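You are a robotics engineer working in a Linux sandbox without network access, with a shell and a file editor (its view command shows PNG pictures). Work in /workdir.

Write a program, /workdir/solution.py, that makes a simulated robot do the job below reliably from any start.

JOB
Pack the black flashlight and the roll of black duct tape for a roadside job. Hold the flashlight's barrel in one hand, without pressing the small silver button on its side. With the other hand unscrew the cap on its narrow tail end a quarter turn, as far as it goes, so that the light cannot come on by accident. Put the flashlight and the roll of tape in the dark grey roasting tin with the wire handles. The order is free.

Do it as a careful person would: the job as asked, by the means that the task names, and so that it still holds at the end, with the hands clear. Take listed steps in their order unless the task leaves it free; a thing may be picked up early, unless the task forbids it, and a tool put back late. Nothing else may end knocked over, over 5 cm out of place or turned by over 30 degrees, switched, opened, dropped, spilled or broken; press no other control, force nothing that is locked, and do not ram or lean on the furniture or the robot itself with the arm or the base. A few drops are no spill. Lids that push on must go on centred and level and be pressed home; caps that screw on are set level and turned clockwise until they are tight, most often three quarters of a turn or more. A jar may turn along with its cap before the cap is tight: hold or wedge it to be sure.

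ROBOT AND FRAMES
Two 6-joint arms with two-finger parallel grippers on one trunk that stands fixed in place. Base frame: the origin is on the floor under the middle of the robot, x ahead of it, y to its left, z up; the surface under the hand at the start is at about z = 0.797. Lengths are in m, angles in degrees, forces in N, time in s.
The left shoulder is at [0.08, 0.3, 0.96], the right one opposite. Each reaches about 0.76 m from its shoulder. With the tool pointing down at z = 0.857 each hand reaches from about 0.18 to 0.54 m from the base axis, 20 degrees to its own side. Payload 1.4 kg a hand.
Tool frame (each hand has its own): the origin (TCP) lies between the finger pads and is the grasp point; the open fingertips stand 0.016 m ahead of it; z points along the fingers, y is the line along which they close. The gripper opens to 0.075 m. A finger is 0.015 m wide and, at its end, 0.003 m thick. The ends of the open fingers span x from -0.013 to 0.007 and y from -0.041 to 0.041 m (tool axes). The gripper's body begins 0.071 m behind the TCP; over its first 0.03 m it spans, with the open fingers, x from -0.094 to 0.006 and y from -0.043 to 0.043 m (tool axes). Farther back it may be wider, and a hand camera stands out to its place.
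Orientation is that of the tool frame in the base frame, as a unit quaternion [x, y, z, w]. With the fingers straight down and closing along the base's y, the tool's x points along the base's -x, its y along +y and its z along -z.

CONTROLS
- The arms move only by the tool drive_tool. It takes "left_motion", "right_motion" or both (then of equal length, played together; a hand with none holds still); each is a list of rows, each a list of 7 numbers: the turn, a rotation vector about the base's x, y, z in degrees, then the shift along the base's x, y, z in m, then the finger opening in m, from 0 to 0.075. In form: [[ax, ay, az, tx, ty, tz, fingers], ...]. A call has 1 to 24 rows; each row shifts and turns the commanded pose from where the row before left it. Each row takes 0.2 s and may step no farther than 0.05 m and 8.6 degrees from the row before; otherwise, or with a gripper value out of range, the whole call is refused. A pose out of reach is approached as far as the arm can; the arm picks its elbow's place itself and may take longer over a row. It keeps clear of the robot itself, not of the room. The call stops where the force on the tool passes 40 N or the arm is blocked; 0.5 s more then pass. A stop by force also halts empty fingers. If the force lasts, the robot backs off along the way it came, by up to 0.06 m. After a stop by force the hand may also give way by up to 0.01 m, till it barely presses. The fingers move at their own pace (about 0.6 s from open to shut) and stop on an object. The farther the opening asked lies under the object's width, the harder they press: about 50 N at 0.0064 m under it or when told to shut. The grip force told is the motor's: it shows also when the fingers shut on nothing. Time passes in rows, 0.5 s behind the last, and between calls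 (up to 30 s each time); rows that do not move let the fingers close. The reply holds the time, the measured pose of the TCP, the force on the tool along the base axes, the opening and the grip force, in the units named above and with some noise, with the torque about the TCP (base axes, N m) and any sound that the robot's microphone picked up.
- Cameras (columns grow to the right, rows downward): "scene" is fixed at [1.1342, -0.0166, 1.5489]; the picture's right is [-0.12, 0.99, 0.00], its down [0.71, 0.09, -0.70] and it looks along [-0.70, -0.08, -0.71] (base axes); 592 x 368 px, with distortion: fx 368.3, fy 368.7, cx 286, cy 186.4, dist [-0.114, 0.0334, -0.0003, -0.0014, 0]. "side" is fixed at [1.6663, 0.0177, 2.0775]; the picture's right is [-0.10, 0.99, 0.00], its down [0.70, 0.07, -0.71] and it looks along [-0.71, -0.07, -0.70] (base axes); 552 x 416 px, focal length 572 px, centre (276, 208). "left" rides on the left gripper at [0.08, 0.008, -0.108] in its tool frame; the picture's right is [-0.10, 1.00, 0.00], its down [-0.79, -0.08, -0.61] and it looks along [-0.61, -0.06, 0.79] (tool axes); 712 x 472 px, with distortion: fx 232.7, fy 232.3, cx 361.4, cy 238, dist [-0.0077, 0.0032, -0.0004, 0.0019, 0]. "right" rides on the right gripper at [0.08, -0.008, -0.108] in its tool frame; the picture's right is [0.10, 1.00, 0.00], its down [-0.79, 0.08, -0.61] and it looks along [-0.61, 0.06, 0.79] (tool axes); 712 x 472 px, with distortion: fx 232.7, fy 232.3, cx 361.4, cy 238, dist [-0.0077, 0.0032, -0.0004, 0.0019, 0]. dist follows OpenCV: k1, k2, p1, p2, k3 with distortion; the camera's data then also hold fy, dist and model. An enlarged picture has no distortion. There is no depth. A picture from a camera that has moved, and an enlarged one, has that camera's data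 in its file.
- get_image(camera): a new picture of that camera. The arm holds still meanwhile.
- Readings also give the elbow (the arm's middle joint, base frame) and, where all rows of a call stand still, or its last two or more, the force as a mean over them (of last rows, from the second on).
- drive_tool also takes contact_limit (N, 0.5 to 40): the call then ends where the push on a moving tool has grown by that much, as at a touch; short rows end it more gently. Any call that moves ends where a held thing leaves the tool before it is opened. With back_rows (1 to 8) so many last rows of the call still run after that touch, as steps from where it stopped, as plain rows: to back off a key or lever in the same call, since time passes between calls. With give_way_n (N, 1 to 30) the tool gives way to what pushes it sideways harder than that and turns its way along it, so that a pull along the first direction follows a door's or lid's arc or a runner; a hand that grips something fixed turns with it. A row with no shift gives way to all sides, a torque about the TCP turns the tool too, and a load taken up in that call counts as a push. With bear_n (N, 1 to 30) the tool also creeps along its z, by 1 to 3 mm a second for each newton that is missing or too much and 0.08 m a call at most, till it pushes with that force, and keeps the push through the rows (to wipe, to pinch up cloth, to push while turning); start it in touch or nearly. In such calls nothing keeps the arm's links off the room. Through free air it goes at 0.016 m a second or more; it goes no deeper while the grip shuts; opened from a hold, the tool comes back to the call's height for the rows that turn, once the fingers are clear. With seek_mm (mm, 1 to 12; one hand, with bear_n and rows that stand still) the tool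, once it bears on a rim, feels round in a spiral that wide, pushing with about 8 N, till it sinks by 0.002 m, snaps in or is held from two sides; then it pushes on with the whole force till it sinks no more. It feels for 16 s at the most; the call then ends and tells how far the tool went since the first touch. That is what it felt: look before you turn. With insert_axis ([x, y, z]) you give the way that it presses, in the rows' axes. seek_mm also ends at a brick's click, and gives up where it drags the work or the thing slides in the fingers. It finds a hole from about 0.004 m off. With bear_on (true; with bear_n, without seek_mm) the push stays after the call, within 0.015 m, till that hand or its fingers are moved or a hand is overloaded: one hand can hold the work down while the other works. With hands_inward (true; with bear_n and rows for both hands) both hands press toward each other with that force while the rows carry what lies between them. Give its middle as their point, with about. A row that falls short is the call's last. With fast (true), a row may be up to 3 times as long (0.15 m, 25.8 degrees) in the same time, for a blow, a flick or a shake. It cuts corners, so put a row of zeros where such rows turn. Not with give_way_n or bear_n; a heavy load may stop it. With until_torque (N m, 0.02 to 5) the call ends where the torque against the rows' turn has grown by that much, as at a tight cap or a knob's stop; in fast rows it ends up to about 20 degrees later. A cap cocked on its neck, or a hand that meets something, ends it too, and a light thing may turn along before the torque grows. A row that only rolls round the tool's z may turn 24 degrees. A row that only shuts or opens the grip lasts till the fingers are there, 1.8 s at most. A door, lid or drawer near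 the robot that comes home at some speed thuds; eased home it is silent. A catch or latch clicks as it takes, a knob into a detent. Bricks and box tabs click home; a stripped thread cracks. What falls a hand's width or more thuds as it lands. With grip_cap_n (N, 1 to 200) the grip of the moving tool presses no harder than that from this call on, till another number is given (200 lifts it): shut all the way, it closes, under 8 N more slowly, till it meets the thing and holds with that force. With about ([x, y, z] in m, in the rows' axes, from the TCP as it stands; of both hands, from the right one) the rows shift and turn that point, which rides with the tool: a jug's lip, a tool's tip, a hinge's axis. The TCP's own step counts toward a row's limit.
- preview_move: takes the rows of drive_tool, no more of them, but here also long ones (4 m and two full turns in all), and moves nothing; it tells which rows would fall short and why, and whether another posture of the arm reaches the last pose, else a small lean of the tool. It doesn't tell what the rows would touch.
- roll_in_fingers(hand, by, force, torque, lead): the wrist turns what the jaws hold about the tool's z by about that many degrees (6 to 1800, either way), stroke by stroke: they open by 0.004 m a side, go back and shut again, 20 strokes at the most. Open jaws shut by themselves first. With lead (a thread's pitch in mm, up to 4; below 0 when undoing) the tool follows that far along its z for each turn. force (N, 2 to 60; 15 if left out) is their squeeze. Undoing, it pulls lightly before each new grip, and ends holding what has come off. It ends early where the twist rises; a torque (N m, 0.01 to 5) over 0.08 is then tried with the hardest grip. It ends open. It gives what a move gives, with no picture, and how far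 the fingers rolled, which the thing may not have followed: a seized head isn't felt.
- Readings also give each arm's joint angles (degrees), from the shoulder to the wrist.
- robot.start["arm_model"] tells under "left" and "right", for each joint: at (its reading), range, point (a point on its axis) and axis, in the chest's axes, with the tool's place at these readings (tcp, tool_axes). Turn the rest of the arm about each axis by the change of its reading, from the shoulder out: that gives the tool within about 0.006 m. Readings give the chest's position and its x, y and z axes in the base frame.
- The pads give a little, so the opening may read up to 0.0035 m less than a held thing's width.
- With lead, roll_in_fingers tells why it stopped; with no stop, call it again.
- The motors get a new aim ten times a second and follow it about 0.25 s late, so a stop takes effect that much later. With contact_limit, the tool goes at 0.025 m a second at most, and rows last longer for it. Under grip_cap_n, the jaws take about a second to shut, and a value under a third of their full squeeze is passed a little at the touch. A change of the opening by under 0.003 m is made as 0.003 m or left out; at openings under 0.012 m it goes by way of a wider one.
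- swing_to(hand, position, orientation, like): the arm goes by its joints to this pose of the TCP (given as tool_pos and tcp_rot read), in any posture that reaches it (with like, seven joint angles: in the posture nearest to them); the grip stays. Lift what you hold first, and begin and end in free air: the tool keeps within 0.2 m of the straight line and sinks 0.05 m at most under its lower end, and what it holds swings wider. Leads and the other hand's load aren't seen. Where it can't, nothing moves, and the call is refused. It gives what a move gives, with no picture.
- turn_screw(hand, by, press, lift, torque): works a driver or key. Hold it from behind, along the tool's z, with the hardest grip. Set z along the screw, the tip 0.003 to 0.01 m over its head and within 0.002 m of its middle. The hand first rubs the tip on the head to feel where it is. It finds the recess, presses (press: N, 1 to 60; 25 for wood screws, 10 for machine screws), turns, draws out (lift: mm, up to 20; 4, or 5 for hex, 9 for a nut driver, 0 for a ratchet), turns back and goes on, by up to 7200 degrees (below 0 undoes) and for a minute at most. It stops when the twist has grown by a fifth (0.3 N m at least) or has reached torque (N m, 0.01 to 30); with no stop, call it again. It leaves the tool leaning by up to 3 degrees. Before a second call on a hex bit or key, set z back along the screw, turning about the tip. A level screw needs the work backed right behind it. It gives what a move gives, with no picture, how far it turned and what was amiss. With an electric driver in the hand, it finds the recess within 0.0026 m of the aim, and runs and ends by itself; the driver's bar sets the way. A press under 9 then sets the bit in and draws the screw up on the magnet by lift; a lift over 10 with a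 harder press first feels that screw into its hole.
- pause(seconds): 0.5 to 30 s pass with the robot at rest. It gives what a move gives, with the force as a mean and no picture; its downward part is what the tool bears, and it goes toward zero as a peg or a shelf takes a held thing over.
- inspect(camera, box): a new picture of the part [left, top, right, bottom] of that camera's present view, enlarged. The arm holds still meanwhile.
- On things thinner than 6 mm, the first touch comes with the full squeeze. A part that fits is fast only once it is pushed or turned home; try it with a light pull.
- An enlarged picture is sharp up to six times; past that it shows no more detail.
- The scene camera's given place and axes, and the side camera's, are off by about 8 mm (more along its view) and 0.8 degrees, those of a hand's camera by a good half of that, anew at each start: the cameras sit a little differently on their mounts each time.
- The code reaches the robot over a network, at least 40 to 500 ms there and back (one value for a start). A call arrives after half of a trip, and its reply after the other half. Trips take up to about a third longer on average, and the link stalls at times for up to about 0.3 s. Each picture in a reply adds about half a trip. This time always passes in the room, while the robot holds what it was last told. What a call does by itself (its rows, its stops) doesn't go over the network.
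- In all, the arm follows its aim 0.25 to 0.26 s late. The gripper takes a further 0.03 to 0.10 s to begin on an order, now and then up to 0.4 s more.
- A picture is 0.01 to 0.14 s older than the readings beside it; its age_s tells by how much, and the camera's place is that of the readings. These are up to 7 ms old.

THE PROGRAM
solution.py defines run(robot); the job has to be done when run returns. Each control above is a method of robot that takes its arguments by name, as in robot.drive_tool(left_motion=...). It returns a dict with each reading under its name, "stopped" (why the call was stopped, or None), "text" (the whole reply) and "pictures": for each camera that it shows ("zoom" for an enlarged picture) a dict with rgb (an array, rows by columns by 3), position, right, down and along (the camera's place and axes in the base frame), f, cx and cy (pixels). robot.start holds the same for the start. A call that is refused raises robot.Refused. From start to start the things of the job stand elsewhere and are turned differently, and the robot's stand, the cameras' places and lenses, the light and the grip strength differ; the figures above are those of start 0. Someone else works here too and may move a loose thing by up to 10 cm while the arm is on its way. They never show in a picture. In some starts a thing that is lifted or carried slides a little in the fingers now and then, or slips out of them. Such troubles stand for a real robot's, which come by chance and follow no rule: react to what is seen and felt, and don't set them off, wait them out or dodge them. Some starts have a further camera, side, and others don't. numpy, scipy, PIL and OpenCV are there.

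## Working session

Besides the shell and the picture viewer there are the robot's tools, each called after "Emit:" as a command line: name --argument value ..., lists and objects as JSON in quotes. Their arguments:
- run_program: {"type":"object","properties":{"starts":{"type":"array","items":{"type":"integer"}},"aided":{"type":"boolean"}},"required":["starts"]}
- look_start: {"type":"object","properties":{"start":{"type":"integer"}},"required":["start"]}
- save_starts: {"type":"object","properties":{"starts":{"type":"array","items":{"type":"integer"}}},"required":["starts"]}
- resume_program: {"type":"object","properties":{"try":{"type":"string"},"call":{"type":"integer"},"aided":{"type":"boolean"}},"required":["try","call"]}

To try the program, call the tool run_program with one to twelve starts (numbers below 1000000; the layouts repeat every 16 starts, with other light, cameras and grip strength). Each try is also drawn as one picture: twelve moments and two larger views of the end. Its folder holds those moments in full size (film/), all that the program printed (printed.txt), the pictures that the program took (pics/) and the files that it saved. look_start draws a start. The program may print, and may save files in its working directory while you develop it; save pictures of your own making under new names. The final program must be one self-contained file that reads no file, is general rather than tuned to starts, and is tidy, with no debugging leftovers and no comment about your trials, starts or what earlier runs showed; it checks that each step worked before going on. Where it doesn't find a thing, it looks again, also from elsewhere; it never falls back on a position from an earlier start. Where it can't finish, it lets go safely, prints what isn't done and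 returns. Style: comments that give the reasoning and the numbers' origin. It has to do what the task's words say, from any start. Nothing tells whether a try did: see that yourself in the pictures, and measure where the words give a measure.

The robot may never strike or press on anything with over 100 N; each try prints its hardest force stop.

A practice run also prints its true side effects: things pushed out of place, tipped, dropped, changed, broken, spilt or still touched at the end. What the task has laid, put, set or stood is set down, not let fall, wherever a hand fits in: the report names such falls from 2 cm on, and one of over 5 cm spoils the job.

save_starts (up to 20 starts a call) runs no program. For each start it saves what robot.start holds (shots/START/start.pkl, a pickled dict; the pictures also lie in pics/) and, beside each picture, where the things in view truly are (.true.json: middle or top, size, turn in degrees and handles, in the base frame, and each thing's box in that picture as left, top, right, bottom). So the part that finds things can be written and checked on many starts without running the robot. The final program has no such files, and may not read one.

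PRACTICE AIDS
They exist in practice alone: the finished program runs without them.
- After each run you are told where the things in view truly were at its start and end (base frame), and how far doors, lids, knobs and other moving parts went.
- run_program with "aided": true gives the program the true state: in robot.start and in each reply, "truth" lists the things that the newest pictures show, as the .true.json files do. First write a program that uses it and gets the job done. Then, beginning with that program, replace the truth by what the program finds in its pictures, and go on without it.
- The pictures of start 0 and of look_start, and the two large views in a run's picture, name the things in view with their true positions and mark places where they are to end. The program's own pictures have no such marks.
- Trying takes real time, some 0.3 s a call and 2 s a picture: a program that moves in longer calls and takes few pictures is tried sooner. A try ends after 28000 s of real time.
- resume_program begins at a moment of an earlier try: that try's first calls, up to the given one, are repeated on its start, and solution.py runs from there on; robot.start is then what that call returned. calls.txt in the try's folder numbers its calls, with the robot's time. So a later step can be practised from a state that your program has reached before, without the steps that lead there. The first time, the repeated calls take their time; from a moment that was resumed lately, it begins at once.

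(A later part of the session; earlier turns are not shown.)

```bash
cd /workdir; cat src/30_vision.py
```

```text
# ------------------------------------------------------------------ vision

class View:
    """A picture with its camera, whose frame has x to the right and y down."""

    def __init__(self, picture, pose=None):
        self.pose = pose or camera_pose(picture)
        self.focal = np.array([picture["f"], picture.get("fy", picture["f"])])
        self.centre = np.array([picture["cx"], picture["cy"]])
        self.dist = picture.get("dist", np.zeros(5))
        rgb = picture["rgb"].astype(np.float32)
        self.layers = {0: np.dstack([rgb.mean(axis=2), rgb[..., 2] - rgb[..., 0]])}
        self.size = np.array(rgb.shape[1::-1])
        self.shown = np.ones(rgb.shape[:2], np.uint8)

    def project(self, points):
        """Pixels of points in the base frame; what is behind the camera lands far outside."""
        local = (points - self.pose.p) @ self.pose.R
        x, y = np.clip(local[..., :2] / np.maximum(local[..., 2:], 1e-4), -3, 3).T
        k1, k2, p1, p2, k3 = self.dist
        r2 = x * x + y * y
        held = np.minimum(r2, 3.5)          # the polynomial folds back beyond the picture
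        gain = 1 + held * (k1 + held * (k2 + held * k3))
        return np.stack([x * gain + 2 * p1 * x * y + p2 * (r2 + 2 * x * x),
                         y * gain + 2 * p2 * x * y + p1 * (r2 + 2 * y * y)]).T * self.focal + self.centre

    def scale(self, points):
        """Pixels per metre at these points."""
        return self.focal[0] / np.maximum((points - self.pose.p) @ self.pose.R[:, 2], 0.03)

    def hide(self, cloud, margin):
        """Marks what a convex body covers, so that nothing is expected to show there."""
        hull = cv2.convexHull(np.round(self.project(cloud)).astype(np.int32))
        cv2.fillConvexPoly(self.shown, hull, 0)
        cv2.polylines(self.shown, [hull], True, 0, int(2 * margin * self.scale(cloud).min()) + 1)

    def sees(self, pixels):
        inside = ((pixels > 2) & (pixels < self.size - 3)).all(axis=-1)
        at = np.where(inside[..., None], pixels, 0).astype(int)
        return inside & (self.shown[at[..., 1], at[..., 0]] > 0)

    def faces(self, pose):
        """Whether a thing shows its top. Seen edge on, its outline would fit any dark line."""
        return dot(unit(self.pose.p - pose.p), pose.R[:, 2]) > 0.3

    def contrast(self, pixels, across, kinds, blur):
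        """How well the change from pixels - across to pixels + across fits each kind of edge:
        as a share of the brightness there (1 is a clear edge), and as it is."""
        blur = round(max(blur, 0.5) * 2) / 2
        if blur not in self.layers:
            self.layers[blur] = cv2.GaussianBlur(self.layers[0], (0, 0), blur)
        inner, outer = (cv2.remap(self.layers[blur], (pixels + way).astype(np.float32), None,
                                  cv2.INTER_LINEAR, borderMode=cv2.BORDER_REPLICATE)
                        for way in (-across, across))
        change = ((outer[..., 0] - inner[..., 0]) * kinds[:, :1].astype(np.float32)
                  + (outer[..., 1] - inner[..., 1]) * kinds[:, 1:].astype(np.float32))
        return change / ((inner[..., 0] + outer[..., 0]) / 2 + 12), change

    def trace(self, thing, pose, step):
        """A thing's outline: its points (own frame), their pixels, outward normals, kinds."""
        points, ways, kinds = thing.outline(pose.inv()(self.pose.p), step)
        pixels = self.project(pose(points))
        ahead = self.project(pose(points + 1e-4 * ways)) - pixels + 1e-9
        return points, pixels, unit(ahead[:, ::-1] * [-1, 1]), kinds

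    def sweep(self, thing, pose, reach):
        """Slides the thing across the view by up to `reach` (m) and scores its outline.
        Gives the best score and the pose that goes with it."""
        points, pixels, normals, kinds = self.trace(thing, pose, 0.009)
        scales = self.scale(pose(points))[:, None]
        near = (np.abs(pixels - self.size / 2) < self.size / 2 + reach * scales).all(axis=1)
        if near.sum() < 8:
            return 0.0, pose
        line = np.linspace(-reach, reach, 2 * int(np.ceil(reach / (0.8 * thing.gap))) + 1)
        shifts = box(line, line, [0])[:, :2].astype(np.float32)
        pixels, normals, scales = (part[near, None].astype(np.float32) for part in (pixels, normals, scales))
        places = pixels + shifts * scales
        clear = self.contrast(places, normals * thing.gap * scales, kinds[near],
                              0.35 * thing.gap * np.median(scales))[0]
        seen = self.sees(places)
        scores = (np.tanh(clear) * seen).sum(axis=0) / (seen.sum(axis=0) + 0.2 * len(points))
        best = scores.argmax()
        return scores[best], pose.shifted(self.pose.R[:, :2] @ shifts[best])

    def fit(self, thing, pose, prior, spread, least):
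        """Draws the outline onto the picture's edges by robust least squares. `spread` tells
        how far (m, degrees; own axes) the pose may lie from `prior`. Gives the pose and its
        quality: the share of the outline in view that sits on a clear edge, marked down
        where less than the share `least` of the whole outline is in view."""
        for reach in np.maximum(thing.gap * np.array([1.3, 1.0, 0.7, 0.5, 0.3, 0.3]), 0.0015):
            points, pixels, normals, kinds = self.trace(thing, pose, 0.003)
            seen = self.sees(pixels)
            if seen.sum() < 12:
                return pose, 0.0
            points, pixels, normals, kinds = points[seen], pixels[seen], normals[seen], kinds[seen]
            scale = np.median(self.scale(pose(points)))
            span = max(2.5, reach * scale)
            width = max(1.0, span / 6)
            line = np.linspace(-span, span, 31)
            clear, change = self.contrast(pixels[:, None] + normals[:, None] * line[:, None],
                                          normals[:, None] * 1.5 * width, kinds, 0.7 * width)
            peak = (change[:, 1:-1] >= change[:, :-2]) & (change[:, 1:-1] > change[:, 2:])
            worth = np.tanh(clear[:, 1:-1] / 1.5) * peak * (1 - 0.6 * (line[1:-1] / span) ** 2)
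            rows, best = np.arange(len(points)), worth.argmax(axis=1) + 1
            before, at, after = (change[rows, best + i] for i in (-1, 0, 1))
            found = line[best] + (line[1] - line[0]) * np.clip(
                (after - before) / np.maximum(2 * (2 * at - before - after), 1e-6), -0.5, 0.5)
            trust = np.clip(clear[rows, best] * peak[rows, best - 1], 0.0, 1.0)
            slopes = np.column_stack([((self.project(pose.nudged(1e-4 * d)(points)) - pixels)
                                       * normals).sum(axis=1) / 1e-4 for d in np.eye(6)])
            off = offset(prior, pose)
            # Neighbouring points err alike, so each counts as if it were 0.8 mm or 1.5 px off.
            noise, step = max(1.5, 0.0008 * scale), np.zeros(6)
            for leeway in (1.0, 0.5, 0.3, 0.3):
                miss = (found - slopes @ step) / max(0.7, leeway * span)
                weighted = slopes.T * trust / (1 + miss ** 2) ** 2 / noise ** 2
                step = np.linalg.solve(weighted @ slopes + np.diag(spread ** -2.0),
                                       weighted @ found - off / spread ** 2)
            pose = pose.nudged(step)
        on = np.abs(found - slopes @ step) < max(1.0, 0.001 * scale)
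        self.debug = (pixels, normals, found, trust, on)
        return pose, min(1.0, seen.mean() / least) * np.mean(on * np.minimum(1.0, 2.0 * trust))

    def search(self, thing, seeds, reach, spread, least, prior=None):
        """Sweeps from each seed and fits the best few results that differ. Gives their poses
        and qualities, the likeliest first. Without a prior, each is held to its own seed."""
        spread = np.r_[spread[:3], np.radians(spread[3:])]
        swept = sorted(((*self.sweep(thing, seed, reach), seed) for seed in seeds),
                       key=lambda found: -found[0])
        fits, taken = [], []
        for score, pose, seed in swept:
            if len(taken) == 8 or score <= 0.6 * swept[0][0]:
                break
            pixels = self.project(pose(np.array([0.06 * X, -0.06 * X])))
            if all(np.abs(pixels - other).max() > 1.5 * thing.gap * self.scale(pose.p) for other in taken):
                taken.append(pixels)
                for _ in range(2):          # from far off, one fit may end beside the edges
                    pose, quality = self.fit(thing, pose, prior or seed, spread, least)
                    odd = min(0.01 * norm(offset(prior or seed, pose) / spread) ** 2, 0.15)
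                    fits.append((quality + 0.5 * score - odd, pose, quality))
        return [fit[1:] for fit in sorted(fits, key=lambda fit: -fit[0])] or [(None, 0.0)]

    def find(self, thing, spread, least, among=None, leaning=False):
        """Searches the table within the arms' reach at all headings. among(places) tells how
        far places lie outside the part that is to be searched."""
        step = np.clip(0.15 * norm(self.pose.p - [0.55, 0.0, TABLE]), 0.05, 0.13)
        places = box(np.arange(0.36, 0.9, step), np.arange(-0.55, 0.56, step), [TABLE])
        if among:
            places = places[among(places) < 0.7 * step]
        places = places[self.sees(self.project(places)) & (self.scale(places) > 180)]
        poses = ([thing.grounded(Pose(R=turn(Z, yaw) @ turn(Y, tilt))) for tilt, yaw in thing.leans]
                 if leaning else [thing.lying((0.0, 0.0), yaw) for yaw in thing.yaws])
        seeds = [pose.shifted(place * [1, 1, 0]) for place in places for pose in poses]
        fits = self.search(thing, filter(self.faces, seeds), 0.55 * step, spread, least)
        return [(pose, quality * (pose is not None and self.faces(pose))) for pose, quality in fits]

    def track(self, thing, guess, spread, least, reach=None):
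        """Searches round a guess: 2.5 times its height's spread along the line of sight, as
        far or by `reach` sideways, and up to 10 degrees in heading."""
        ray, deep = unit(guess.p - self.pose.p), max(0.012, 2.5 * spread[2])
        yaws = np.linspace(-1, 1, 5) * min(10, 1.5 * spread[5]) if len(thing.yaws) > 1 else [0]
        seeds = [(guess @ Pose(R=turn(Z, yaw))).shifted(ray * depth)
                 for yaw in yaws for depth in np.linspace(-deep, deep, 7)]
        return self.search(thing, seeds, reach or deep, spread, least, guess)[0]

    def frame(self, thing, pose, spare):
        """The box of pixels that holds a thing, with so many metres to spare."""
        pixels, spare = self.project(pose(np.vstack(thing.parts))), spare * self.scale(pose.p)
        return np.r_[np.clip(pixels.min(axis=0) - spare, 0, self.size - 20),
                     np.clip(pixels.max(axis=0) + spare, 20, self.size)]


def offset(prior, pose):
    """From one pose to another, in its own axes (m, radians)."""
    step = prior.inv() @ pose
    return np.r_[step.p, np.radians(rotvec(step.R))]


def camera_pose(picture):
    axes = np.column_stack([picture[name] for name in ("right", "down", "along")])
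    return Pose(picture["position"], Rotation.from_matrix(axes).as_matrix())
```

```bash
cd /workdir; cat src/60_job.py
```

```text
# ----------------------------------------------------------------- the job

# How far a thing may lie from where it is expected (m along, degrees about its own axes).
ANYWHERE = [0.05, 0.05, 0.006, 0.5, 0.5, 20]      # in a fixed camera
ROUGHLY = [0.05, 0.05, 0.012, 3, 3, 20]           # in a hand's camera, at the first look
CLOSELY = [0.01, 0.01, 0.008, 2.5, 2.5, 5]        # after a short move of that hand
STRETCHED = [0.03, 0.03, 0.018, 4, 4, 5]          # the same at full reach, where the arm errs most
CARRIED = [0.02, 0.02, 0.012, 3, 3, 4]            # a load in a fixed camera
IN_TIN = [0.015, 0.015, 0.002, 1, 1.5, 8]         # against the tin in the same picture
LEANING = [0.03, 0.03, 0.012, 8, 10, 10]          # after a fall
IN_HAND = {FLASHLIGHT: [0.008, 0.002, 0.002, 1, 4, 3], TAPE: [0.006, 0.003, 0.006, 4, 8, 4]}
FOUND = 0.55          # true fits have a quality of 0.6 to 1, chance fits of about 0.4
SURE = 0.7            # what a fit needs that is the best of a whole search


class Job:
    def __init__(self, robot):
        self.link = Link(robot)
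        self.fallen = {}        # what has left a hand unasked, and where that hand was
        self.arms = self.left, self.right = [Arm(self.link, side, self.fallen) for side in ("left", "right")]
        self.table = Table(self.arms)
        self.pictures = robot.start["pictures"]
        self.fixed = {camera: View(self.pictures[camera])
                      for camera in ("scene", "side") if camera in self.pictures}
        self.bias = {camera: np.zeros(3) for camera in self.fixed}
        self.at_cap, self.rolled, self.unscrewed = False, 0.0, False

    # ---- seeing

    def prepare(self):
        """Calibrates the cameras and finds the things."""
        unsure = [arm for arm in self.arms if not arm.calibrate(self.pictures[arm.side])]
        views = [arm.view(self.pictures[arm.side]) for arm in self.arms]
        for arm in self.arms:
            self.park(arm)
        for arm in unsure:
            arm.calibrate(self.link.picture(arm.side, (250, 175, 470, 321)))    # round the tips
        self.search_fixed("scene", self.missing())
        # A fixed camera sees everything shifted alike, by up to 0.04 m. The hands' first
        # pictures are better, so what they show of the same things tells that shift.
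        shifts = []
        for view, (thing, pose) in itertools.product(views, self.table.poses.items()):
            if norm(pose.p - view.pose.p) < 0.36:
                seen, quality = view.track(thing, pose, [0.05, 0.05, 0.016, 3, 3, 10], 0.7)
                if quality > 0.65:
                    shifts.append((seen.p - pose.p) * [1, 1, 0])
        if shifts:
            self.bias["scene"] = np.median(shifts, axis=0)
            for thing, pose in list(self.table.poses.items()):
                self.table.note(thing, pose.shifted(self.bias["scene"]))
        if tin := self.table.poses.get(TIN):
            for camera, whole in self.fixed.items():
                view = self.sight(camera, whole.frame(TIN, tin, 0.08))
                if seen := self.spot(view, TIN, tin.shifted(-self.bias[camera]), [0.05, 0.05, 0.016, 1, 1, 3]):
                    self.bias[camera] = tin.p - seen.p

    def missing(self):
        return [thing for thing in (TIN, FLASHLIGHT, TAPE) if thing in self.table.doubted
                and all(arm.load is not thing for arm in self.arms)]

    def sight(self, camera, box=None):
        picture = self.link.picture(camera, box)
        return View(picture) if camera in self.fixed else getattr(self, camera).view(picture)

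    def locate(self, camera, view, thing, spread, among=None):
        """Searches a view for a thing that lies flat, then for one that leans on the tin.
        From afar the mat's dark border or a tool may look like the flashlight, so each match
        has to hold in an enlarged picture. Gives the pose, or None."""
        searches = [(spread, among, False)]
        if thing is not TIN and thing in self.table.doubted and TIN in self.table.poses:
            searches.append((LEANING, lambda places: TIN.outside(self.table.poses[TIN].inv()(places)) - 0.06, True))
        best, tried = (SURE, None), []
        for spread, among, leaning in searches:
            for guess, quality in view.find(thing, spread, 0.7, among, leaning)[:8]:
                if quality > 0.4 and all(apart(guess, other) > 0.03 for other in tried):
                    tried.append(guess)
                    close = self.sight(camera, view.frame(thing, guess, 0.04))
                    pose, quality = close.track(thing, guess, spread, 0.8)
                    if quality > 0.85:
                        return pose
                    best = max(best, (quality, pose), key=lambda fit: fit[0])
        return best[1]

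    def search_fixed(self, camera, things):
        for arm in self.arms:
            self.park(arm)
        view = self.sight(camera)
        for thing in things:
            if pose := self.locate(camera, view, thing, ANYWHERE):
                self.table.note(thing, pose.shifted(self.bias[camera]))

    def search_by_hand(self, place, things):
        """Looks round from above a place, with the nearer hand that is free."""
        arm = min(self.arms, key=lambda arm: norm(place - arm.kin.base) + bool(arm.load))
        place = np.array([np.clip(place[0], 0.42, 0.52), place[1], TABLE + 0.16])
        self.travel(arm, Pose(place, tool_axes(heading(place - arm.kin.base) / 2, 8)))
        view = self.view(arm)
        for thing in things:
            if pose := self.locate(arm.side, view, thing, ROUGHLY):
                self.table.note(thing, pose)

    def survey(self, hands_first):
        """Looks for what is missing, from one place after another: with the fixed cameras,
        then from above where it was lost, from above the tin and along the table."""
        places = [self.fallen[thing] for thing in self.missing() if thing in self.fallen]
        places += [self.table.poses[TIN].p] if TIN in self.table.poses else []
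        places += list(box([0.5], (0.1, -0.1, 0.33, -0.33), [TABLE]))
        fixed = [partial(self.search_fixed, camera) for camera in self.fixed]
        hands = [partial(self.search_by_hand, place) for place in places]
        for search in hands + fixed if hands_first and TIN not in self.missing() else fixed + hands:
            if self.missing():
                search(self.missing())

    def view(self, arm):
        """A view of a hand's camera. It first tells how the load now sits in the fingers,
        which is then masked."""
        view = arm.view()
        if arm.load:
            pose, quality = view.track(arm.load, arm.pose @ arm.held, IN_HAND[arm.load], 0.4)
            if quality > FOUND:
                arm.held = arm.pose.inv() @ pose
            for part in arm.load.parts:
                view.hide((arm.pose @ arm.held)(part), 0.003)
        return view

    def spot(self, view, thing, guess, spread):
        """A thing's pose near the guess or, as someone may have moved it, within 0.1 m of
        that. None if it isn't there."""
        pose, quality = view.track(thing, guess, spread, 0.45)
        if quality < 0.8:
            other, better = view.find(thing, np.maximum(spread, ANYWHERE), 0.55,
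                                      lambda places: norm((places - guess.p)[:, :2]) - 0.11)[0]
            if better > max(quality + 0.1, SURE):
                return other
        return pose if quality > FOUND else None

    def look(self, arm, thing, guess, spread):
        pose = self.spot(self.view(arm), thing, guess, spread)
        if pose is None:
            self.table.forget(thing)
            raise Trouble("the %s hand's camera does not show the %s" % (arm.side, thing.name))
        self.table.note(thing, pose)
        return pose

    def tin_views(self):
        """Yields an enlarged view from each fixed camera that shows the tin, with the tin's
        pose as that camera has it. From close by, a hand's camera sees too little of it."""
        for camera, whole in self.fixed.items():
            guess = self.table.poses[TIN].shifted(-self.bias[camera])
            view = self.sight(camera, whole.frame(TIN, guess, 0.08))
            for arm in self.arms:
                view.hide(arm.pose(arm.points()) - self.bias[camera], 0.005)
            tin = self.spot(view, TIN, guess, ANYWHERE)
            view.shown[:] = 1
            if tin:
                self.table.note(TIN, tin.shifted(self.bias[camera]))
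                yield view, tin.turned(tin.R[:, 2], 180 * (dot(tin.R[:, 0], guess.R[:, 0]) < 0))

    def look_in_tin(self):
        """With the hands clear, finds how the packed things lie. One that doesn't show in the
        tin (it is black on dark grey, and may lie behind the wall) is sought all over the table;
        if it is nowhere else, it is taken to lie as it was laid."""
        for arm in self.arms:
            self.park(arm)
        unseen = dict(self.table.packed)
        for view, tin in self.tin_views():
            for thing, inside in list(unseen.items()):
                pose, quality = view.track(thing, tin @ inside, IN_TIN, 0.7, 0.022)
                if quality > FOUND - 0.1:
                    self.table.note(thing, self.table.poses[TIN] @ tin.inv() @ pose)
                    del unseen[thing]
            if not unseen:
                return
        self.search_fixed("scene", [TIN, *unseen])

    # ---- moving

    def travel(self, arm, goal):
        """Up, across and down. The other arm is out of the way unless it holds something."""
        for other in self.arms:
            if other is not arm and not other.load:
                self.park(other)
        self.cross(arm, goal)

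    def cross(self, arm, goal):
        """A load stays low where nothing is in its way. The tin and the tape are 0.05 m high."""
        for height in (0.04, 0.085) if arm.load else (0.1,):
            stops = [arm.leaned(arm.raised(pose, height)) for pose in (arm.pose, goal)]
            swept = stack(arm.path(*stops))(arm.points())
            if height > 0.05 or self.table.clearance(swept, arm.load).min() > 0.03:
                break
        for stop in stops + [goal]:
            arm.move(stop)

    def park(self, arm):
        """With a load the hand stays low and over the table."""
        goal = arm.aside
        if arm.load:
            goal = Pose([0.48, 1.3 * arm.kin.base[1], TABLE + 0.12], tool_axes(0, 10))
        if apart(arm.pose, goal) > 0.04:
            self.cross(arm, goal)

    # ---- picking up and laying down

    def pick(self, arm, thing, tool):
        """Takes a thing with the tool at about this pose, unless it turns out to lie elsewhere."""
        seen = self.table.poses[thing]
        grip = seen.inv() @ tool
        flat = thing.flat(seen)
        up = Z if flat else seen.R[:, 2]
        self.travel(arm, tool.shifted(0.09 * up))
        arm.fingers(thing.opening)
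        for spread, height in ((ROUGHLY if flat else LEANING, 0.045), (CLOSELY, 0.014), (CLOSELY, 0.0)):
            expected, seen = seen, self.look(arm, thing, seen, spread)
            if apart(thing.laid(seen) @ grip, thing.laid(expected) @ grip) > 0.03:
                return
            goal = seen @ grip
            if height > 0.03:
                arm.move(goal.shifted(height * up), 0.015)
                arm.settle(goal.shifted(height * up), 0.003)
            else:
                # The flashlight is taken with the tips on the table: that is the deepest grip.
                arm.sink(goal, 0.012 if thing is FLASHLIGHT and flat and not height else -height, up)
        if dot(arm.pose.p - goal.p, up) > 0.011:
            raise Trouble("something keeps the fingers from reaching round the %s" % thing.name)
        arm.fingers(0.0)
        if not thing.widths[0] < arm.width < thing.widths[1]:
            self.table.forget(thing)
            raise Trouble("the fingers did not close on the %s" % thing.name)
        held = arm.pose.inv() @ seen
        # Closing has centred it between the fingers.
        arm.load, arm.held = thing, held.shifted(-Y * held(grip.p)[1])
        self.table.forget(thing)
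        arm.move(arm.raised(arm.pose, 0.04), 0.015)
        self.view(arm)

    def hover(self, arm, spots, height):
        """Carries the load to this height over the best of these spots; gives that spot."""
        tools, scores = self.table.placings(arm, arm.load, spots, stack([arm.held.inv()]))
        if scores.max() <= 0:
            raise Trouble("there is no place for the %s" % arm.load.name)
        tool = tools[:, 0][np.argmax(scores[:, 0] * (1 - 0.3 * norm(tools.p[:, 0] - arm.pose.p)))]
        self.travel(arm, tool.shifted(height * Z))
        return tool @ arm.held

    def lay(self, arm, spots=None):
        """Sets the load down on the table, and looks where it has come to lie."""
        thing = arm.load
        target = self.hover(arm, spots or self.table.table_spots(thing), 0.045)
        self.view(arm)
        self.set_down(arm, target @ arm.held.inv())
        self.look(arm, thing, self.table.poses[thing], ROUGHLY)

    def lay_in_tin(self, arm):
        """Aims from high up, and again just over the rim: the arm's error changes on the way."""
        thing, table = arm.load, self.table
        for _ in range(3):
            tin = table.poses[TIN]
            inside = tin.inv() @ self.hover(arm, table.tin_spots(thing), 0.085)
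            goal = self.aim(arm, inside)
            if apart(tin, table.poses[TIN]) < 0.02:
                break
        arm.move(goal.shifted(0.06 * Z), 0.015, passes=1)
        arm.settle(goal.shifted(0.06 * Z), 0.003)
        self.set_down(arm, self.aim(arm, inside))
        table.note(thing, table.poses[TIN] @ inside)
        self.look_in_tin()

    def aim(self, arm, inside):
        """The tool's pose that brings the load to this pose in the tin's frame. The arm's
        readings are too far off for that, so load and tin are found in one picture."""
        hand, load = self.view(arm), arm.pose @ arm.held
        for view, tin in self.tin_views():
            seen, quality = view.track(arm.load, tin @ self.table.poses[TIN].inv() @ load, CARRIED, 0.8)
            if quality > FOUND:
                break
        else:
            seen, (tin, quality) = load, hand.track(TIN, self.table.poses[TIN], STRETCHED, 0.45)
            if quality < FOUND:
                raise Trouble("no camera shows the %s over the tin" % arm.load.name)
        now, axes = tin.inv() @ seen, self.table.poses[TIN].R
        return Pose(load.p + axes @ (inside.p - now.p),
                    axes @ inside.R @ now.R.T @ axes.T @ load.R) @ arm.held.inv()

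    def set_down(self, arm, goal):
        """Lowers the load until it rests, opens just enough and lifts the hand away."""
        arm.settle(Pose([*goal.p[:2], arm.pose.p[2] - 0.005], goal.R), 0.003)
        if not arm.sink(goal, 0.03) or arm.pose.p[2] > goal.p[2] + 0.018:
            raise Trouble("the %s did not come to rest where it should" % arm.load.name)
        self.table.note(arm.load, arm.pose @ arm.held)
        arm.load = None
        arm.fingers(arm.width + 0.016)
        arm.move(arm.pose.shifted(0.09 * Z), 0.02)

    def haul(self):
        """The roll of tape lies too far off for a grip. The shut fingers reach into its hole
        and draw it nearer, in short steps, with a look after each."""
        tape = self.table.poses[TAPE]
        arm = min(self.arms, key=lambda arm: norm(tape.p - arm.kin.base))
        self.travel(arm, in_hole(arm, tape).shifted(0.1 * Z - 0.05 * unit(tape.p - arm.kin.base)))
        arm.fingers(0.0)
        tape = self.look(arm, TAPE, tape, STRETCHED)
        goal = self.table.haul_goal(arm)
        lag = 0.0
        for _ in range(24):
            hook, tip = in_hole(arm, tape), tape.inv()(arm.pose(TIP))
            miss, way, before = hook.p - arm.pose.p, (goal - tape.p) * [1, 1, 0], arm.pose.p[2]
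            if tip[2] < -0.003 and norm(tip[:2]) < Tape.HOLE:
                if norm(way) < 0.015:
                    break
                tape = tape.shifted(unit(way) * min(0.04, norm(way)))
                hook = in_hole(arm, tape)
                # The fingers ride on the rim. Over 15 mm of lag there would tip the roll.
                hook = hook.shifted(Z * max(0.0, lag + before - hook.p[2] - 0.015))
                arm.move(hook, 0.012, passes=1)
                lag = max(0.0, lag + arm.pose.p[2] - hook.p[2])
            else:
                # Come down by stages: at this reach the arm's error changes by the centimetre.
                close = norm(miss) < 0.035 and norm(miss[:2]) < 0.012
                arm.move(hook.shifted(Z * (0.0 if close else max(0.025, -miss[2] - 0.03))), 0.015, passes=1)
            tape = self.look(arm, TAPE, tape, STRETCHED)
        else:
            raise Trouble("the tape does not follow the fingers")
        arm.move(arm.pose.shifted(0.012 * level(heading(tape.p - arm.pose.p))), 0.015, passes=1)
        arm.move(arm.pose.shifted(0.07 * Z), 0.02)

    def fetch(self, thing, serves):
        """Gets a thing into a hand, in a grip that serves what is to follow. Gives that arm."""
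        for arm in self.arms:
            if arm.load not in (None, thing):
                self.lay(arm)
        for _ in range(10):
            score, arm, tool, relay = self.table.route(thing, serves)
            if tool and thing is TAPE and score < 0.3 and self.table.poses[TAPE].p[0] > 0.57:
                self.haul()
            elif score <= 0:
                raise Trouble("no hand can take the %s where it has to go" % thing.name)
            elif tool:
                self.pick(arm, thing, tool)
            elif relay:
                self.lay(arm, relay)
            else:
                return arm
        raise Trouble("no good grip on the %s was got" % thing.name)

    # ---- the steps

    def unscrew(self):
        """The left hand holds the barrel, and the right one turns the cap to its stop."""
        holder, turner = self.left, self.right
        self.fetch(FLASHLIGHT, lambda arm, grips: frees_cap(grips) - 2.0 * (arm is turner))
        station, score = self.table.station(holder, turner)
        if score <= 0:
            raise Trouble("there is no place where both hands reach the flashlight")
        self.travel(holder, station)
        holder.settle(station, 0.004)
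        self.view(holder)
        seen = holder.pose @ holder.held
        turner.fingers(0.05)
        self.cross(turner, seen @ on_cap(STROKE[1], 0.11))
        self.at_cap = True
        turner.move(seen @ on_cap(STROKE[1], 0.075), 0.015)
        # The two arms' readings may disagree by 0.03 m, so the first look is a wide one.
        seen, _ = turner.view().track(Tail(), seen, [0.02, 0.02, 0.018, 1, 2, 2], 0.8)
        for back in (0.05, 0.025, 0.0):
            seen = self.find_cap(seen)
            turner.move(seen @ on_cap(STROKE[1], back), 0.015)
            turner.settle(seen @ on_cap(STROKE[1], back), 0.003)
        for _ in range(4):
            seen = self.find_cap(seen)
            turner.move(seen @ on_cap(STROKE[0]), passes=1)
            turner.settle(seen @ on_cap(STROKE[0]))
            self.unscrewed = self.twist()
            if self.unscrewed:
                break
        else:
            raise Trouble("the cap's stop was not felt")
        self.leave_cap()
        self.park(turner)
        self.view(holder)

    def find_cap(self, guess):
        """The held flashlight's pose, as the right hand's camera shows it."""
        view = self.right.view()
        for part in hand_parts(self.left.width):
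            view.hide((guess @ self.left.held.inv())(part), 0.002)
        seen, quality = view.track(FLASHLIGHT, guess, [0.008, 0.008, 0.005, 2, 3, 3], 0.45)
        if quality < FOUND or apart(seen @ on_cap(0), guess @ on_cap(0)) > 0.03:
            raise Trouble("the right hand's camera does not show the cap")
        return seen

    def twist(self):
        """One stroke on the cap. True if the cap has come to its stop.

        This cap backs off clockwise, seen from the tail; the other way it sits on its seat.
        With 0.55 of the holding hand's squeeze, the fingers slide on the cap at some 0.25 N m,
        before anything is forced or the barrel rolls. The cap runs at under 0.05 N m."""
        turner = self.right
        turner.fingers(0.0, 0.55 * self.link.reading["left_finger_force"])
        if not 0.021 < turner.width < 0.028:
            raise Trouble("the fingers did not close on the cap")
        rest, felt = STROKE[1] - STROKE[0], False
        while rest > 5 and not felt:
            angle, stopped = turner.roll(rest, until_torque=0.12)
            rest = rest - max(angle, 5) if stopped else 0
            self.rolled += angle
            felt = stopped and self.rolled > 85
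        if felt:
            turner.roll(8)          # the arm gives way by 2 degrees after a stop
        turner.fingers(0.05)
        return felt

    def leave_cap(self):
        self.at_cap = False
        self.right.fingers(0.05)
        self.right.move(self.right.pose @ Pose(-0.07 * Z), 0.02)

    def pack(self, thing):
        """Puts a thing in the tin."""
        def serves(thing, arm, grips):
            return self.table.placings(arm, thing, self.table.tin_spots(thing), grips)[1].max(axis=0)

        for other in set(self.table.packed) - {thing}:
            if self.table.tin_spots(thing)[1].max() < 0.2:      # it lies where it leaves no room
                self.lay_in_tin(self.fetch(other, partial(serves, other)))
        self.lay_in_tin(self.fetch(thing, partial(serves, thing)))
        if thing not in self.table.packed:
            raise Trouble("the %s is not in the tin" % thing.name)

    # ---- the whole

    def undone(self):
        """The steps still to take: what they are for, the thing they need, and how they go."""
        todo = [] if self.unscrewed else [("unscrew the cap", FLASHLIGHT, self.unscrew)]
        return todo + [("put the %s in the tin" % thing.name, thing, partial(self.pack, thing))
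                       for thing in (FLASHLIGHT, TAPE) if thing not in self.table.packed]

    def attempt(self, name, action, *arguments):
        """Runs an action and tells whether it worked."""
        try:
            action(*arguments)
            return True
        except (Trouble, self.link.robot.Refused) as trouble:
            print("Setback (%s): %s." % (name, trouble))
            return False

    def recover(self):
        """Frees the hands of all but their loads. Whatever lies on the table may have moved."""
        if self.at_cap:
            self.leave_cap()
        for arm in self.arms:
            self.attempt("hold on", arm.check_load)
            if not arm.load and arm.opening == 0 and arm.width > 0.002:
                arm.fingers(min(OPEN, arm.width + 0.016))
        self.table.doubted |= set(self.table.poses) - set(self.table.packed)

    def step(self, thing, action, hands_first):
        self.survey(hands_first)
        for other in self.missing():
            if other in (thing, TIN):
                raise Trouble("the %s is nowhere to be seen" % other.name)
        action()

    def work(self):
        """Takes the steps in turn. After a setback it looks anew and tries again; a step
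        that has failed eight times is left."""
        tries = Counter()
        while todo := [step for step in self.undone() if tries[step[0]] < 8]:
            name, thing, action = todo[0]
            tries[name] += 1
            if not self.attempt(name, self.step, thing, action, tries[name] % 3 == 0):
                self.attempt("free the hands", self.recover)

    def put_down(self, arm):
        """The last resort: lowers the load right where it is until it rests, and lets go."""
        arm.sink(arm.raised(arm.pose.shifted(-Z), 0.0), 0.03)
        arm.load = None
        arm.fingers(min(OPEN, arm.width + 0.016))

    def finish(self):
        """Leaves the hands empty and clear, and tells how the job stands."""
        for arm in self.arms:
            if arm.load:
                self.attempt("let go", self.lay, arm)
            if arm.load:
                self.attempt("let go", self.put_down, arm)
            self.attempt("clear the hands", self.park, arm)
        names = [name for name, _, _ in self.undone()]
        print("Not done: %s." % "; ".join(names) if names else
              "The cap is at its stop, and the flashlight and the tape are in the tin.")


def run(robot):
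    job = Job(robot)
    job.attempt("look round", job.prepare)
    job.work()
    job.finish()
```

```bash
cd /workdir; cat src/40_arm.py src/50_table.py
```

```text
# -------------------------------------------------------------------- arms

class Trouble(Exception):
    """A step did not work. The hands let go, and the job goes on from a new look."""


class Link:
    """The robot, with its newest readings."""

    def __init__(self, robot):
        self.robot, self.reading = robot, robot.start

    def drive(self, **arguments):
        self.reading = self.robot.drive_tool(**arguments)
        return self.reading

    def picture(self, camera, box=None):
        if box is None:
            return self.robot.get_image(camera=camera)["pictures"][camera]
        return self.robot.inspect(camera=camera, box=[int(side) for side in box])["pictures"]["zoom"]


def steps(poses):
    """The rows (turn, shift) that lead through these poses."""
    return [np.r_[rotvec(b.R @ a.R.T), b.p - a.p] for a, b in zip(poses, poses[1:])]


class Arm:
    """One arm. The joints are soft, so every move is reckoned from where the tool is read
    to be: what the arm sagged or trailed before is then carried along as a correction."""

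    def __init__(self, link, side, fallen):
        self.link, self.side, self.fallen = link, side, fallen
        start = link.robot.start
        self.kin = Kinematics(start["arm_model"][side], np.array(start["chest position"]))
        outward = np.sign(self.kin.base[1])
        # Swung 45 degrees out and raised, the arm hides none of the work.
        self.aside = Pose([0.33, outward * 0.56, TABLE + 0.19], tool_axes(outward * 45, 15))
        self.mount = None           # the camera in the tool's frame
        self.opening = OPEN
        self.load, self.held = None, None       # the thing in hand, and its pose in the tool's frame

    @property
    def pose(self):
        read = self.link.reading
        return Pose(read[self.side + "_tool_pos"],
                    Rotation.from_quat(read[self.side + "_tcp_rot"]).as_matrix())

    @property
    def width(self):
        return self.link.reading[self.side + "_gripper_width"]

    def points(self):
        """The hand and its load, in the tool's frame."""
        load = [self.held(part[::3]) for part in self.load.parts] if self.load else []
        return np.vstack([hand_points(self.width)] + load)

    def view(self, picture=None):
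        """A view of the hand's camera, placed by the tool's reading, with the hand masked.
        What it finds is right in relation to the fingers, however far off the reading is."""
        view = View(picture or self.link.picture(self.side), self.pose @ self.mount)
        for part in hand_parts(self.width):
            view.hide(self.pose(part), 0.002)
        return view

    def raised(self, pose, height):
        """The pose, lifted until hand and load are at least this high over the table."""
        return pose.shifted(Z * max(0.0, TABLE + height - pose(self.points())[:, 2].min()))

    def calibrate(self, picture):
        """Finds the camera's true place from the open fingertips in its picture. The given
        place is off by some 5 mm and half a degree."""
        view = View(picture)
        tool, quality = view.search(Fingers(), [self.pose], 0.016, [0.006] * 3 + [0.6] * 3, 0.8)[0]
        self.mount = (tool if quality > 0.8 else self.pose).inv() @ view.pose
        return quality > 0.8

    def check_load(self, told=False):
        if self.load and (told or self.width < self.load.widths[0] / 2):
            thing, self.load = self.load, None
            self.fallen[thing] = self.pose.p
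            raise Trouble("the %s slipped out of the fingers" % thing.name)

    def drive(self, rows, **options):
        """Plays rows of (turn, shift). False if the arm's reach ended them early."""
        rows = [[float(value) for value in row] + [float(self.opening)] for row in rows]
        for first in range(0, len(rows), 24):
            reply = self.link.drive(**{self.side + "_motion": rows[first:first + 24]}, **options)
            self.check_load("left the tool" in reply["text"])
            if reply["stopped"] and "until_torque" not in options:
                raise Trouble("the %s arm was stopped: %s" % (self.side, reply["stopped"]))
            if reply["stopped"] or "out of reach" in reply["text"]:
                return False
        return True

    def leaned(self, pose):
        """The pose, leaned toward or away from the shoulder as far as the joints need it."""
        across = np.cross(Z, pose.p - self.kin.base)
        leans = np.arange(-30, 46, 1.5)
        poses = stack(pose.turned(across, -lean) for lean in leans)
        return poses[np.argmax(np.minimum(self.kin.slack(poses), 5.0) - 0.02 * np.abs(leans))]

    def path(self, start, goal, step=0.035):
        """Poses from start to goal, eased at both ends. The tool keeps to the straight line
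        and turns as its joints would, which keeps the wrist inside its range; it leans where
        the line would leave the arm's reach."""
        q0, q1 = self.kin.joints(start)[0], self.kin.joints(goal)[0]
        count = max(norm(goal.p - start.p) / step, norm(rotvec(goal.R @ start.R.T)) / 7.0)
        count = max(1, int(np.ceil(count)) + 2 * (count > 1.0))
        least = min(2.0, self.kin.slack(start), self.kin.slack(goal))
        while True:
            pace = np.minimum(np.minimum(np.arange(1, count + 1), np.arange(count, 0, -1)), 2.5)
            poses = [start]
            for t in np.cumsum(pace)[:-1] / pace.sum():
                pose = Pose(start.p + t * (goal.p - start.p), self.kin.chain(q0 + t * (q1 - q0))[0].R)
                poses.append(pose if self.kin.slack(pose) >= least else self.leaned(pose))
            poses.append(goal)
            rows = np.array(steps(poses))
            # A row may turn by 8.6 degrees and shift by 0.05 m at the most.
            if norm(rows[:, :3]).max() <= 8.4 and norm(rows[:, 3:]).max() <= 0.048:
                return poses
            if count > 72:
                raise Trouble("the %s arm has no smooth way there" % self.side)
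            count += 1

    def move(self, goal, step=0.035, passes=3):
        """Friction may leave the tool 0.03 m short, so the rest of the way is asked for again."""
        goal = self.leaned(goal)
        for _ in range(passes):
            if apart(self.pose, goal) > 0.012 or passes == 1:
                self.drive(steps(self.path(self.pose, goal, step)))

    def settle(self, goal, within=0.0015):
        """Takes out what friction and sag have left of the way to goal."""
        goal = self.leaned(goal)
        for _ in range(3):
            miss, twist = goal.p - self.pose.p, rotvec(goal.R @ self.pose.R.T)
            if norm(miss) < within and norm(twist) < 1.5:
                break
            self.drive([np.r_[np.clip(0.8 * twist, -4, 4), np.clip(0.8 * miss, -0.012, 0.012)]])

    def sink(self, goal, depth, up=Z):
        """Sinks to `depth` under the goal, keeping over it. True if something stopped the tool
        before that. The force reading is mostly friction, but the arm gives some 2 mm a newton,
        so a lag of 7 mm is a gentle touch. In long steps the joints' friction alone causes up
        to twice that, and more at first, while they reverse."""
        lag, first = 0.0, dot(self.pose.p - goal.p, up)
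        while (height := dot(self.pose.p - goal.p, up)) > 0.001 - depth:
            down, near = np.clip(0.5 * height, 0.0035, 0.012), height < 0.008
            miss = goal.p + height * up - self.pose.p
            sideways = np.clip(0.5 * miss, -0.003, 0.003) * (not near or lag < 0.003)
            self.drive([[0.0, 0.0, 0.0, *(sideways - down * up)]])
            sunk = height - dot(self.pose.p - goal.p, up)
            lag = 0.0 if sunk > 0.6 * down else lag + down - max(sunk, 0.0)
            if lag > (0.007 if near else 0.015 if first - height > 0.012 else 0.03):
                self.drive([[0.0, 0.0, 0.0, *((min(lag, 0.04) - 0.002) * up)]])
                return True
        return False

    def roll(self, degrees, **options):
        """Rolls about the tool's z. Gives the angle made, and whether the call was stopped."""
        before, count = self.pose, int(np.ceil(abs(degrees) / 5))
        whole = self.drive([np.r_[before.R[:, 2] * degrees / count, 0.0, 0.0, 0.0]] * count, **options)
        return rotvec(before.R.T @ self.pose.R)[2], not whole

    def fingers(self, opening, force=200.0):
        """Moves the fingers; they squeeze with `force` at the most."""
        self.opening = opening
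        self.drive([np.zeros(6)], grip_cap_n=force)


# ---------------------------------------------------------------- planning

STRIP = (0.405, 0.625)      # x of the bare table: from under the hands' start to the tool mat
STROKE = (-105, -45)        # rolls on the cap: before it the hands meet, after it the wrist ends


def both(a, b):
    """The score for two things that both have to work: the worse one counts most."""
    return np.minimum(a, b) * (0.8 + 0.2 * np.clip(np.maximum(a, b), 0.0, 1.0))


def on_cap(roll, back=0.0):
    """The tool on the flashlight's cap, from behind and along its axis. The tips reach
    0.015 m onto the cap, which is 0.02 m long. At roll 0 its camera is beside the other hand."""
    return Pose([Flashlight.TAIL - 0.001 - back, 0.0, 0.0], np.column_stack([Z, -Y, X]) @ turn(Z, roll))


def frees_cap(grips):
    """Rates grips on the flashlight by how well they leave the cap to the other hand: on the
    barrel's middle, the fingers' wide side toward the head, and little tilted."""
    along, tilt = grips.p[:, 0], np.degrees(np.arcsin(grips.R[:, 0, 2]))
    return np.min([(along + 0.042) / 0.012, (-0.008 - along) / 0.008, (24 - tilt) / 14,
                   (tilt + 20) / 14, -grips.R[:, 0, 0] * 1.1, np.ones(len(along))], axis=0)


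def in_hole(arm, tape):
    """The tool with its shut fingers hooked behind the near wall of the roll of tape: as
    steep and as deep as the arm's reach allows, with the camera kept off the table."""
    azimuth = heading(tape.p - arm.kin.base)
    tilts, depths, _ = box(np.arange(25, 67, 1.5), np.arange(0.008, 0.025, 0.002), [0]).T
    across = depths * np.tan(np.radians(tilts))
    axes = np.array([tool_axes(azimuth, tilt) for tilt in tilts])
    tips = (across - Tape.HOLE)[:, None] * level(azimuth) - depths[:, None] * Z
    tools = Pose(tape.p + tips - axes @ TIP, axes)
    q, spare = arm.kin.joints(tools)
    camera = tools(CAMERA)[..., 2].min(axis=1) - (tape.p[2] - Tape.HEIGHT)
    room = np.min([spare, (arm.kin.limits[3, 1] - q[:, 3]) / 500, camera - 0.004, 0.058 - across], axis=0)
    return tools[np.argmax(100 * np.minimum(room, 0.012) + 12 * depths - 0.004 * tilts)]


class Table:
    """Where the things are, and which hand can take them where."""

    def __init__(self, arms):
        self.arms = arms
        self.poses = {}         # in the base frame
        self.packed = {}        # of what lies in the tin, in the tin's frame
        self.doubted = {TIN, FLASHLIGHT, TAPE}          # what has to be looked for

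    def note(self, thing, pose):
        """Records that a thing rests at about this pose."""
        pose = thing.laid(pose)
        self.doubted.discard(thing)
        if thing is TIN:
            if TIN in self.poses and dot(pose.R[:, 0], self.poses[TIN].R[:, 0]) < 0:
                pose = pose.turned(Z, 180)          # both ends look alike
            self.poses.update({other: pose @ inside for other, inside in self.packed.items()})
        elif TIN in self.poses and thing.flat(pose) and TIN.outside(self.poses[TIN].inv()(pose.p)) < -0.02:
            self.packed[thing] = self.poses[TIN].inv() @ pose
        else:
            self.packed.pop(thing, None)
        self.poses[thing] = pose

    def forget(self, thing):
        """The tin's last pose is kept, to tell its two ends apart when it is found again."""
        self.doubted.add(thing)
        if thing is not TIN:
            self.poses.pop(thing, None)
            self.packed.pop(thing, None)

    def clearance(self, clouds, but):
        """From each cloud of points to the nearest thing other than `but`."""
        return np.min([np.ones(clouds.shape[:-2])] + [thing.distance(pose.inv()(clouds)).min(axis=-1)
                       for thing, pose in self.poses.items() if thing is not but], axis=0)

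    def ease(self, arm, tools, opening, thing):
        """Rates poses of the tool. Up to 1 is given for 14 degrees of play in the joints and
        0.014 m of room round the hand, which cover the arm's errors; tilt costs a little."""
        score = np.minimum(arm.kin.slack(tools), arm.kin.slack(tools.shifted(0.02 * Z))) / 14
        able = score > 0
        hands = tools[able](hand_points(opening))
        room = np.minimum(self.clearance(hands, thing), hands[..., 2].min(axis=-1) - TABLE + 0.018)
        score[able] = np.minimum(np.minimum(score[able], room / 0.014), 1.0)
        return score - 0.25 * np.arccos(np.clip(-tools.R[..., 2, 2], -1, 1))

    def grasps(self, arm, thing, poses, grips, opening):
        """For each pose of a thing and each grip: the tool's pose and its ease."""
        spins = stack(Pose(R=turn(Z, spin)) for spin in thing.spins)
        tools = poses[:, None, None] @ spins @ grips[:, None]
        scores = self.ease(arm, tools, opening, thing)
        best = (*np.indices(scores.shape[:2]), scores.argmax(axis=2))
        return tools[best], scores[best]

    def tin_spots(self, thing):
        """Resting poses for a thing in the tin, each with a score for the room it leaves.
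        The floor has room for both only with the flashlight aslant across one end. The walls
        slope and guide a thing in, so 4 mm more is counted there."""
        def spots(kind, xs, ys, yaws):
            poses = stack(TIN.floor(kind, spot, spot[2]) for spot in box(xs, ys, yaws))
            feet = poses(kind.foot[-4:] if kind is FLASHLIGHT else kind.foot)
            room = np.minimum(TIN.distance(feet), -TIN.outside(feet)).min(axis=1) + 0.004
            return poses[room > 0.005], room[room > 0.005]

        rolls, roll_room = spots(TAPE, np.arange(-0.068, 0.069, 0.004), np.arange(-0.02, 0.021, 0.004), [0])
        lights, light_room = spots(FLASHLIGHT, np.arange(-0.09, 0.091, 0.006),
                                   np.arange(-0.06, 0.061, 0.006), range(0, 360, 10))
        if thing is FLASHLIGHT and TAPE in self.packed:
            rolls, roll_room = stack([self.packed[TAPE]]), np.ones(1)
        if thing is TAPE and FLASHLIGHT in self.packed:
            lights, light_room = stack([self.packed[FLASHLIGHT]]), np.ones(1)
        between = FLASHLIGHT.distance(lights.inv()(rolls.p - Z * Tape.HEIGHT)) - Tape.OUTER
        room = np.minimum(between, np.minimum(light_room[:, None], roll_room))
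        poses, room = (rolls, room.max(axis=0)) if thing is TAPE else (lights, room.max(axis=1))
        best = np.argsort(-room)[:40 if thing is TAPE else 400]
        return self.poses[TIN] @ poses[best], np.minimum(room[best] / 0.015, 1.0)

    def table_spots(self, thing):
        """Resting poses on the bare strip of table, each with a score for the room round it."""
        yaws = range(0, 360, 15) if thing is FLASHLIGHT else [0]
        poses = stack(thing.lying(spot, spot[2]) for spot in
                      box(np.arange(0.46, 0.56, 0.02), np.arange(-0.3, 0.31, 0.02), yaws))
        feet = poses(thing.foot)
        strip = np.minimum(feet[..., 0] - STRIP[0], STRIP[1] - feet[..., 0]).min(axis=1)
        room = np.minimum(self.clearance(feet, thing) / 0.04, 0.7 + strip / 0.07)
        good = (room > 0.5) & (strip > 0)
        return poses[good], np.minimum(room[good], 1.0)

    def placings(self, arm, thing, spots, grips):
        """For each spot and each grip: the tool's pose, and how good the whole is."""
        tools, scores = self.grasps(arm, thing, spots[0], grips, thing.widths[1] + 0.008)
        return tools, both(scores, spots[1][:, None])

    def route(self, thing, serves):
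        """Plans how to get a thing into a hand for what is to follow; serves(arm, grips) tells
        how well each grip will do for that. Gives the plan's score, the arm, the tool's pose
        for picking the thing up (if it is not held yet), and the spots where it has first to
        be laid down for another grip (None if that is not needed)."""
        spots, room = self.table_spots(thing)
        onward = [both(self.grasps(arm, thing, spots, thing.grips, thing.opening)[1],
                       serves(arm, thing.grips)).max(axis=1) for arm in self.arms]
        relay, plans = (spots, both(room, np.max(onward, axis=0))), []
        for arm in [arm for arm in self.arms if arm.load is thing] or self.arms:
            if arm.load is thing:
                grips, tools, pick = stack([arm.held.inv()]), [None], np.ones(1)
            else:
                grips = thing.grips
                tools, pick = (found[0] for found in self.grasps(
                    arm, thing, stack([self.poses[thing]]), grips, thing.opening))
            # Laying the thing down and taking it again has its own risks, so it scores less.
            relayed = 0.7 * self.placings(arm, thing, relay, grips)[1].max(axis=0)
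            for after, way in ((np.minimum(serves(arm, grips), thing.firm(grips)), None), (relayed, relay)):
                scores = both(pick, after)
                plans.append((scores.max(), arm, tools[scores.argmax()], way))
        return max(plans, key=lambda plan: plan[0])

    def station(self, holder, turner):
        """Where to hold the flashlight so that the other hand can come at its cap and roll
        through its stroke. Only with the head dipped and pointing away from that hand do both
        wrists stay within their range. The black cap also has to show against bare table."""
        places = box((0.42, 0.45, 0.48), (0.04, 0.1, 0.16), (0.905, 0.925, 0.945))
        axes = [turn(Z, way) @ turn(Y, dip) @ turn(X, spin)
                for way, dip, spin in box(range(30, 91, 10), (35, 42, 49, 56), range(-60, -14, 10))]
        lights = stack(Pose(place, R) @ Pose(0.025 * X) for place in places for R in axes)
        holds = lights @ holder.held.inv()
        low = holds(holder.points())[..., 2].min(axis=1)
        scores = [self.ease(holder, holds, holder.width, FLASHLIGHT), (low - TABLE) / 0.03,
                  self.clearance(lights(FLASHLIGHT.parts[2]), FLASHLIGHT) / 0.03]
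        scores += [self.ease(turner, lights @ on_cap(roll, back), OPEN, FLASHLIGHT)
                   for roll, back in [(STROKE[1], 0.1), (STROKE[1], 0.0), (STROKE[0], 0.0)]]
        tail = lights(Flashlight.TAIL * X)
        for back in (0.0, 0.08):
            ray = tail - (lights @ on_cap(STROKE[1], back) @ turner.mount).p
            behind = tail + ray * (TABLE - tail[:, 2:]) / np.minimum(ray[:, 2:], -0.01)
            room = np.minimum(self.clearance(behind[:, None], FLASHLIGHT), STRIP[1] - behind[:, 0])
            scores.append(0.45 + 0.5 * np.tanh(room / 0.05))
        best = np.argmax(np.min(scores, axis=0) + 0.05 * np.minimum(scores, 1.0).sum(axis=0))
        return holds[best], np.min(scores, axis=0)[best]

    def haul_goal(self, arm):
        """Where to draw the roll of tape: toward the arm's shoulder until it is 0.49 m from
        there, or up to 20 degrees to one side of that if something is in the way."""
        tape = self.poses[TAPE]
        toward = (arm.kin.base - tape.p) * [1, 1, 0]
        angles = np.arange(-20, 21, 5)
        ways = level(heading(toward) + angles) * (norm(toward) - 0.49)
        swept = np.concatenate([tape(TAPE.foot) + share * ways[:, None] for share in np.linspace(0, 1, 9)], axis=1)
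        room = np.minimum(self.clearance(swept, TAPE), 0.04)
        return tape.p + ways[np.argmax(room - 0.0002 * np.abs(angles))]
```

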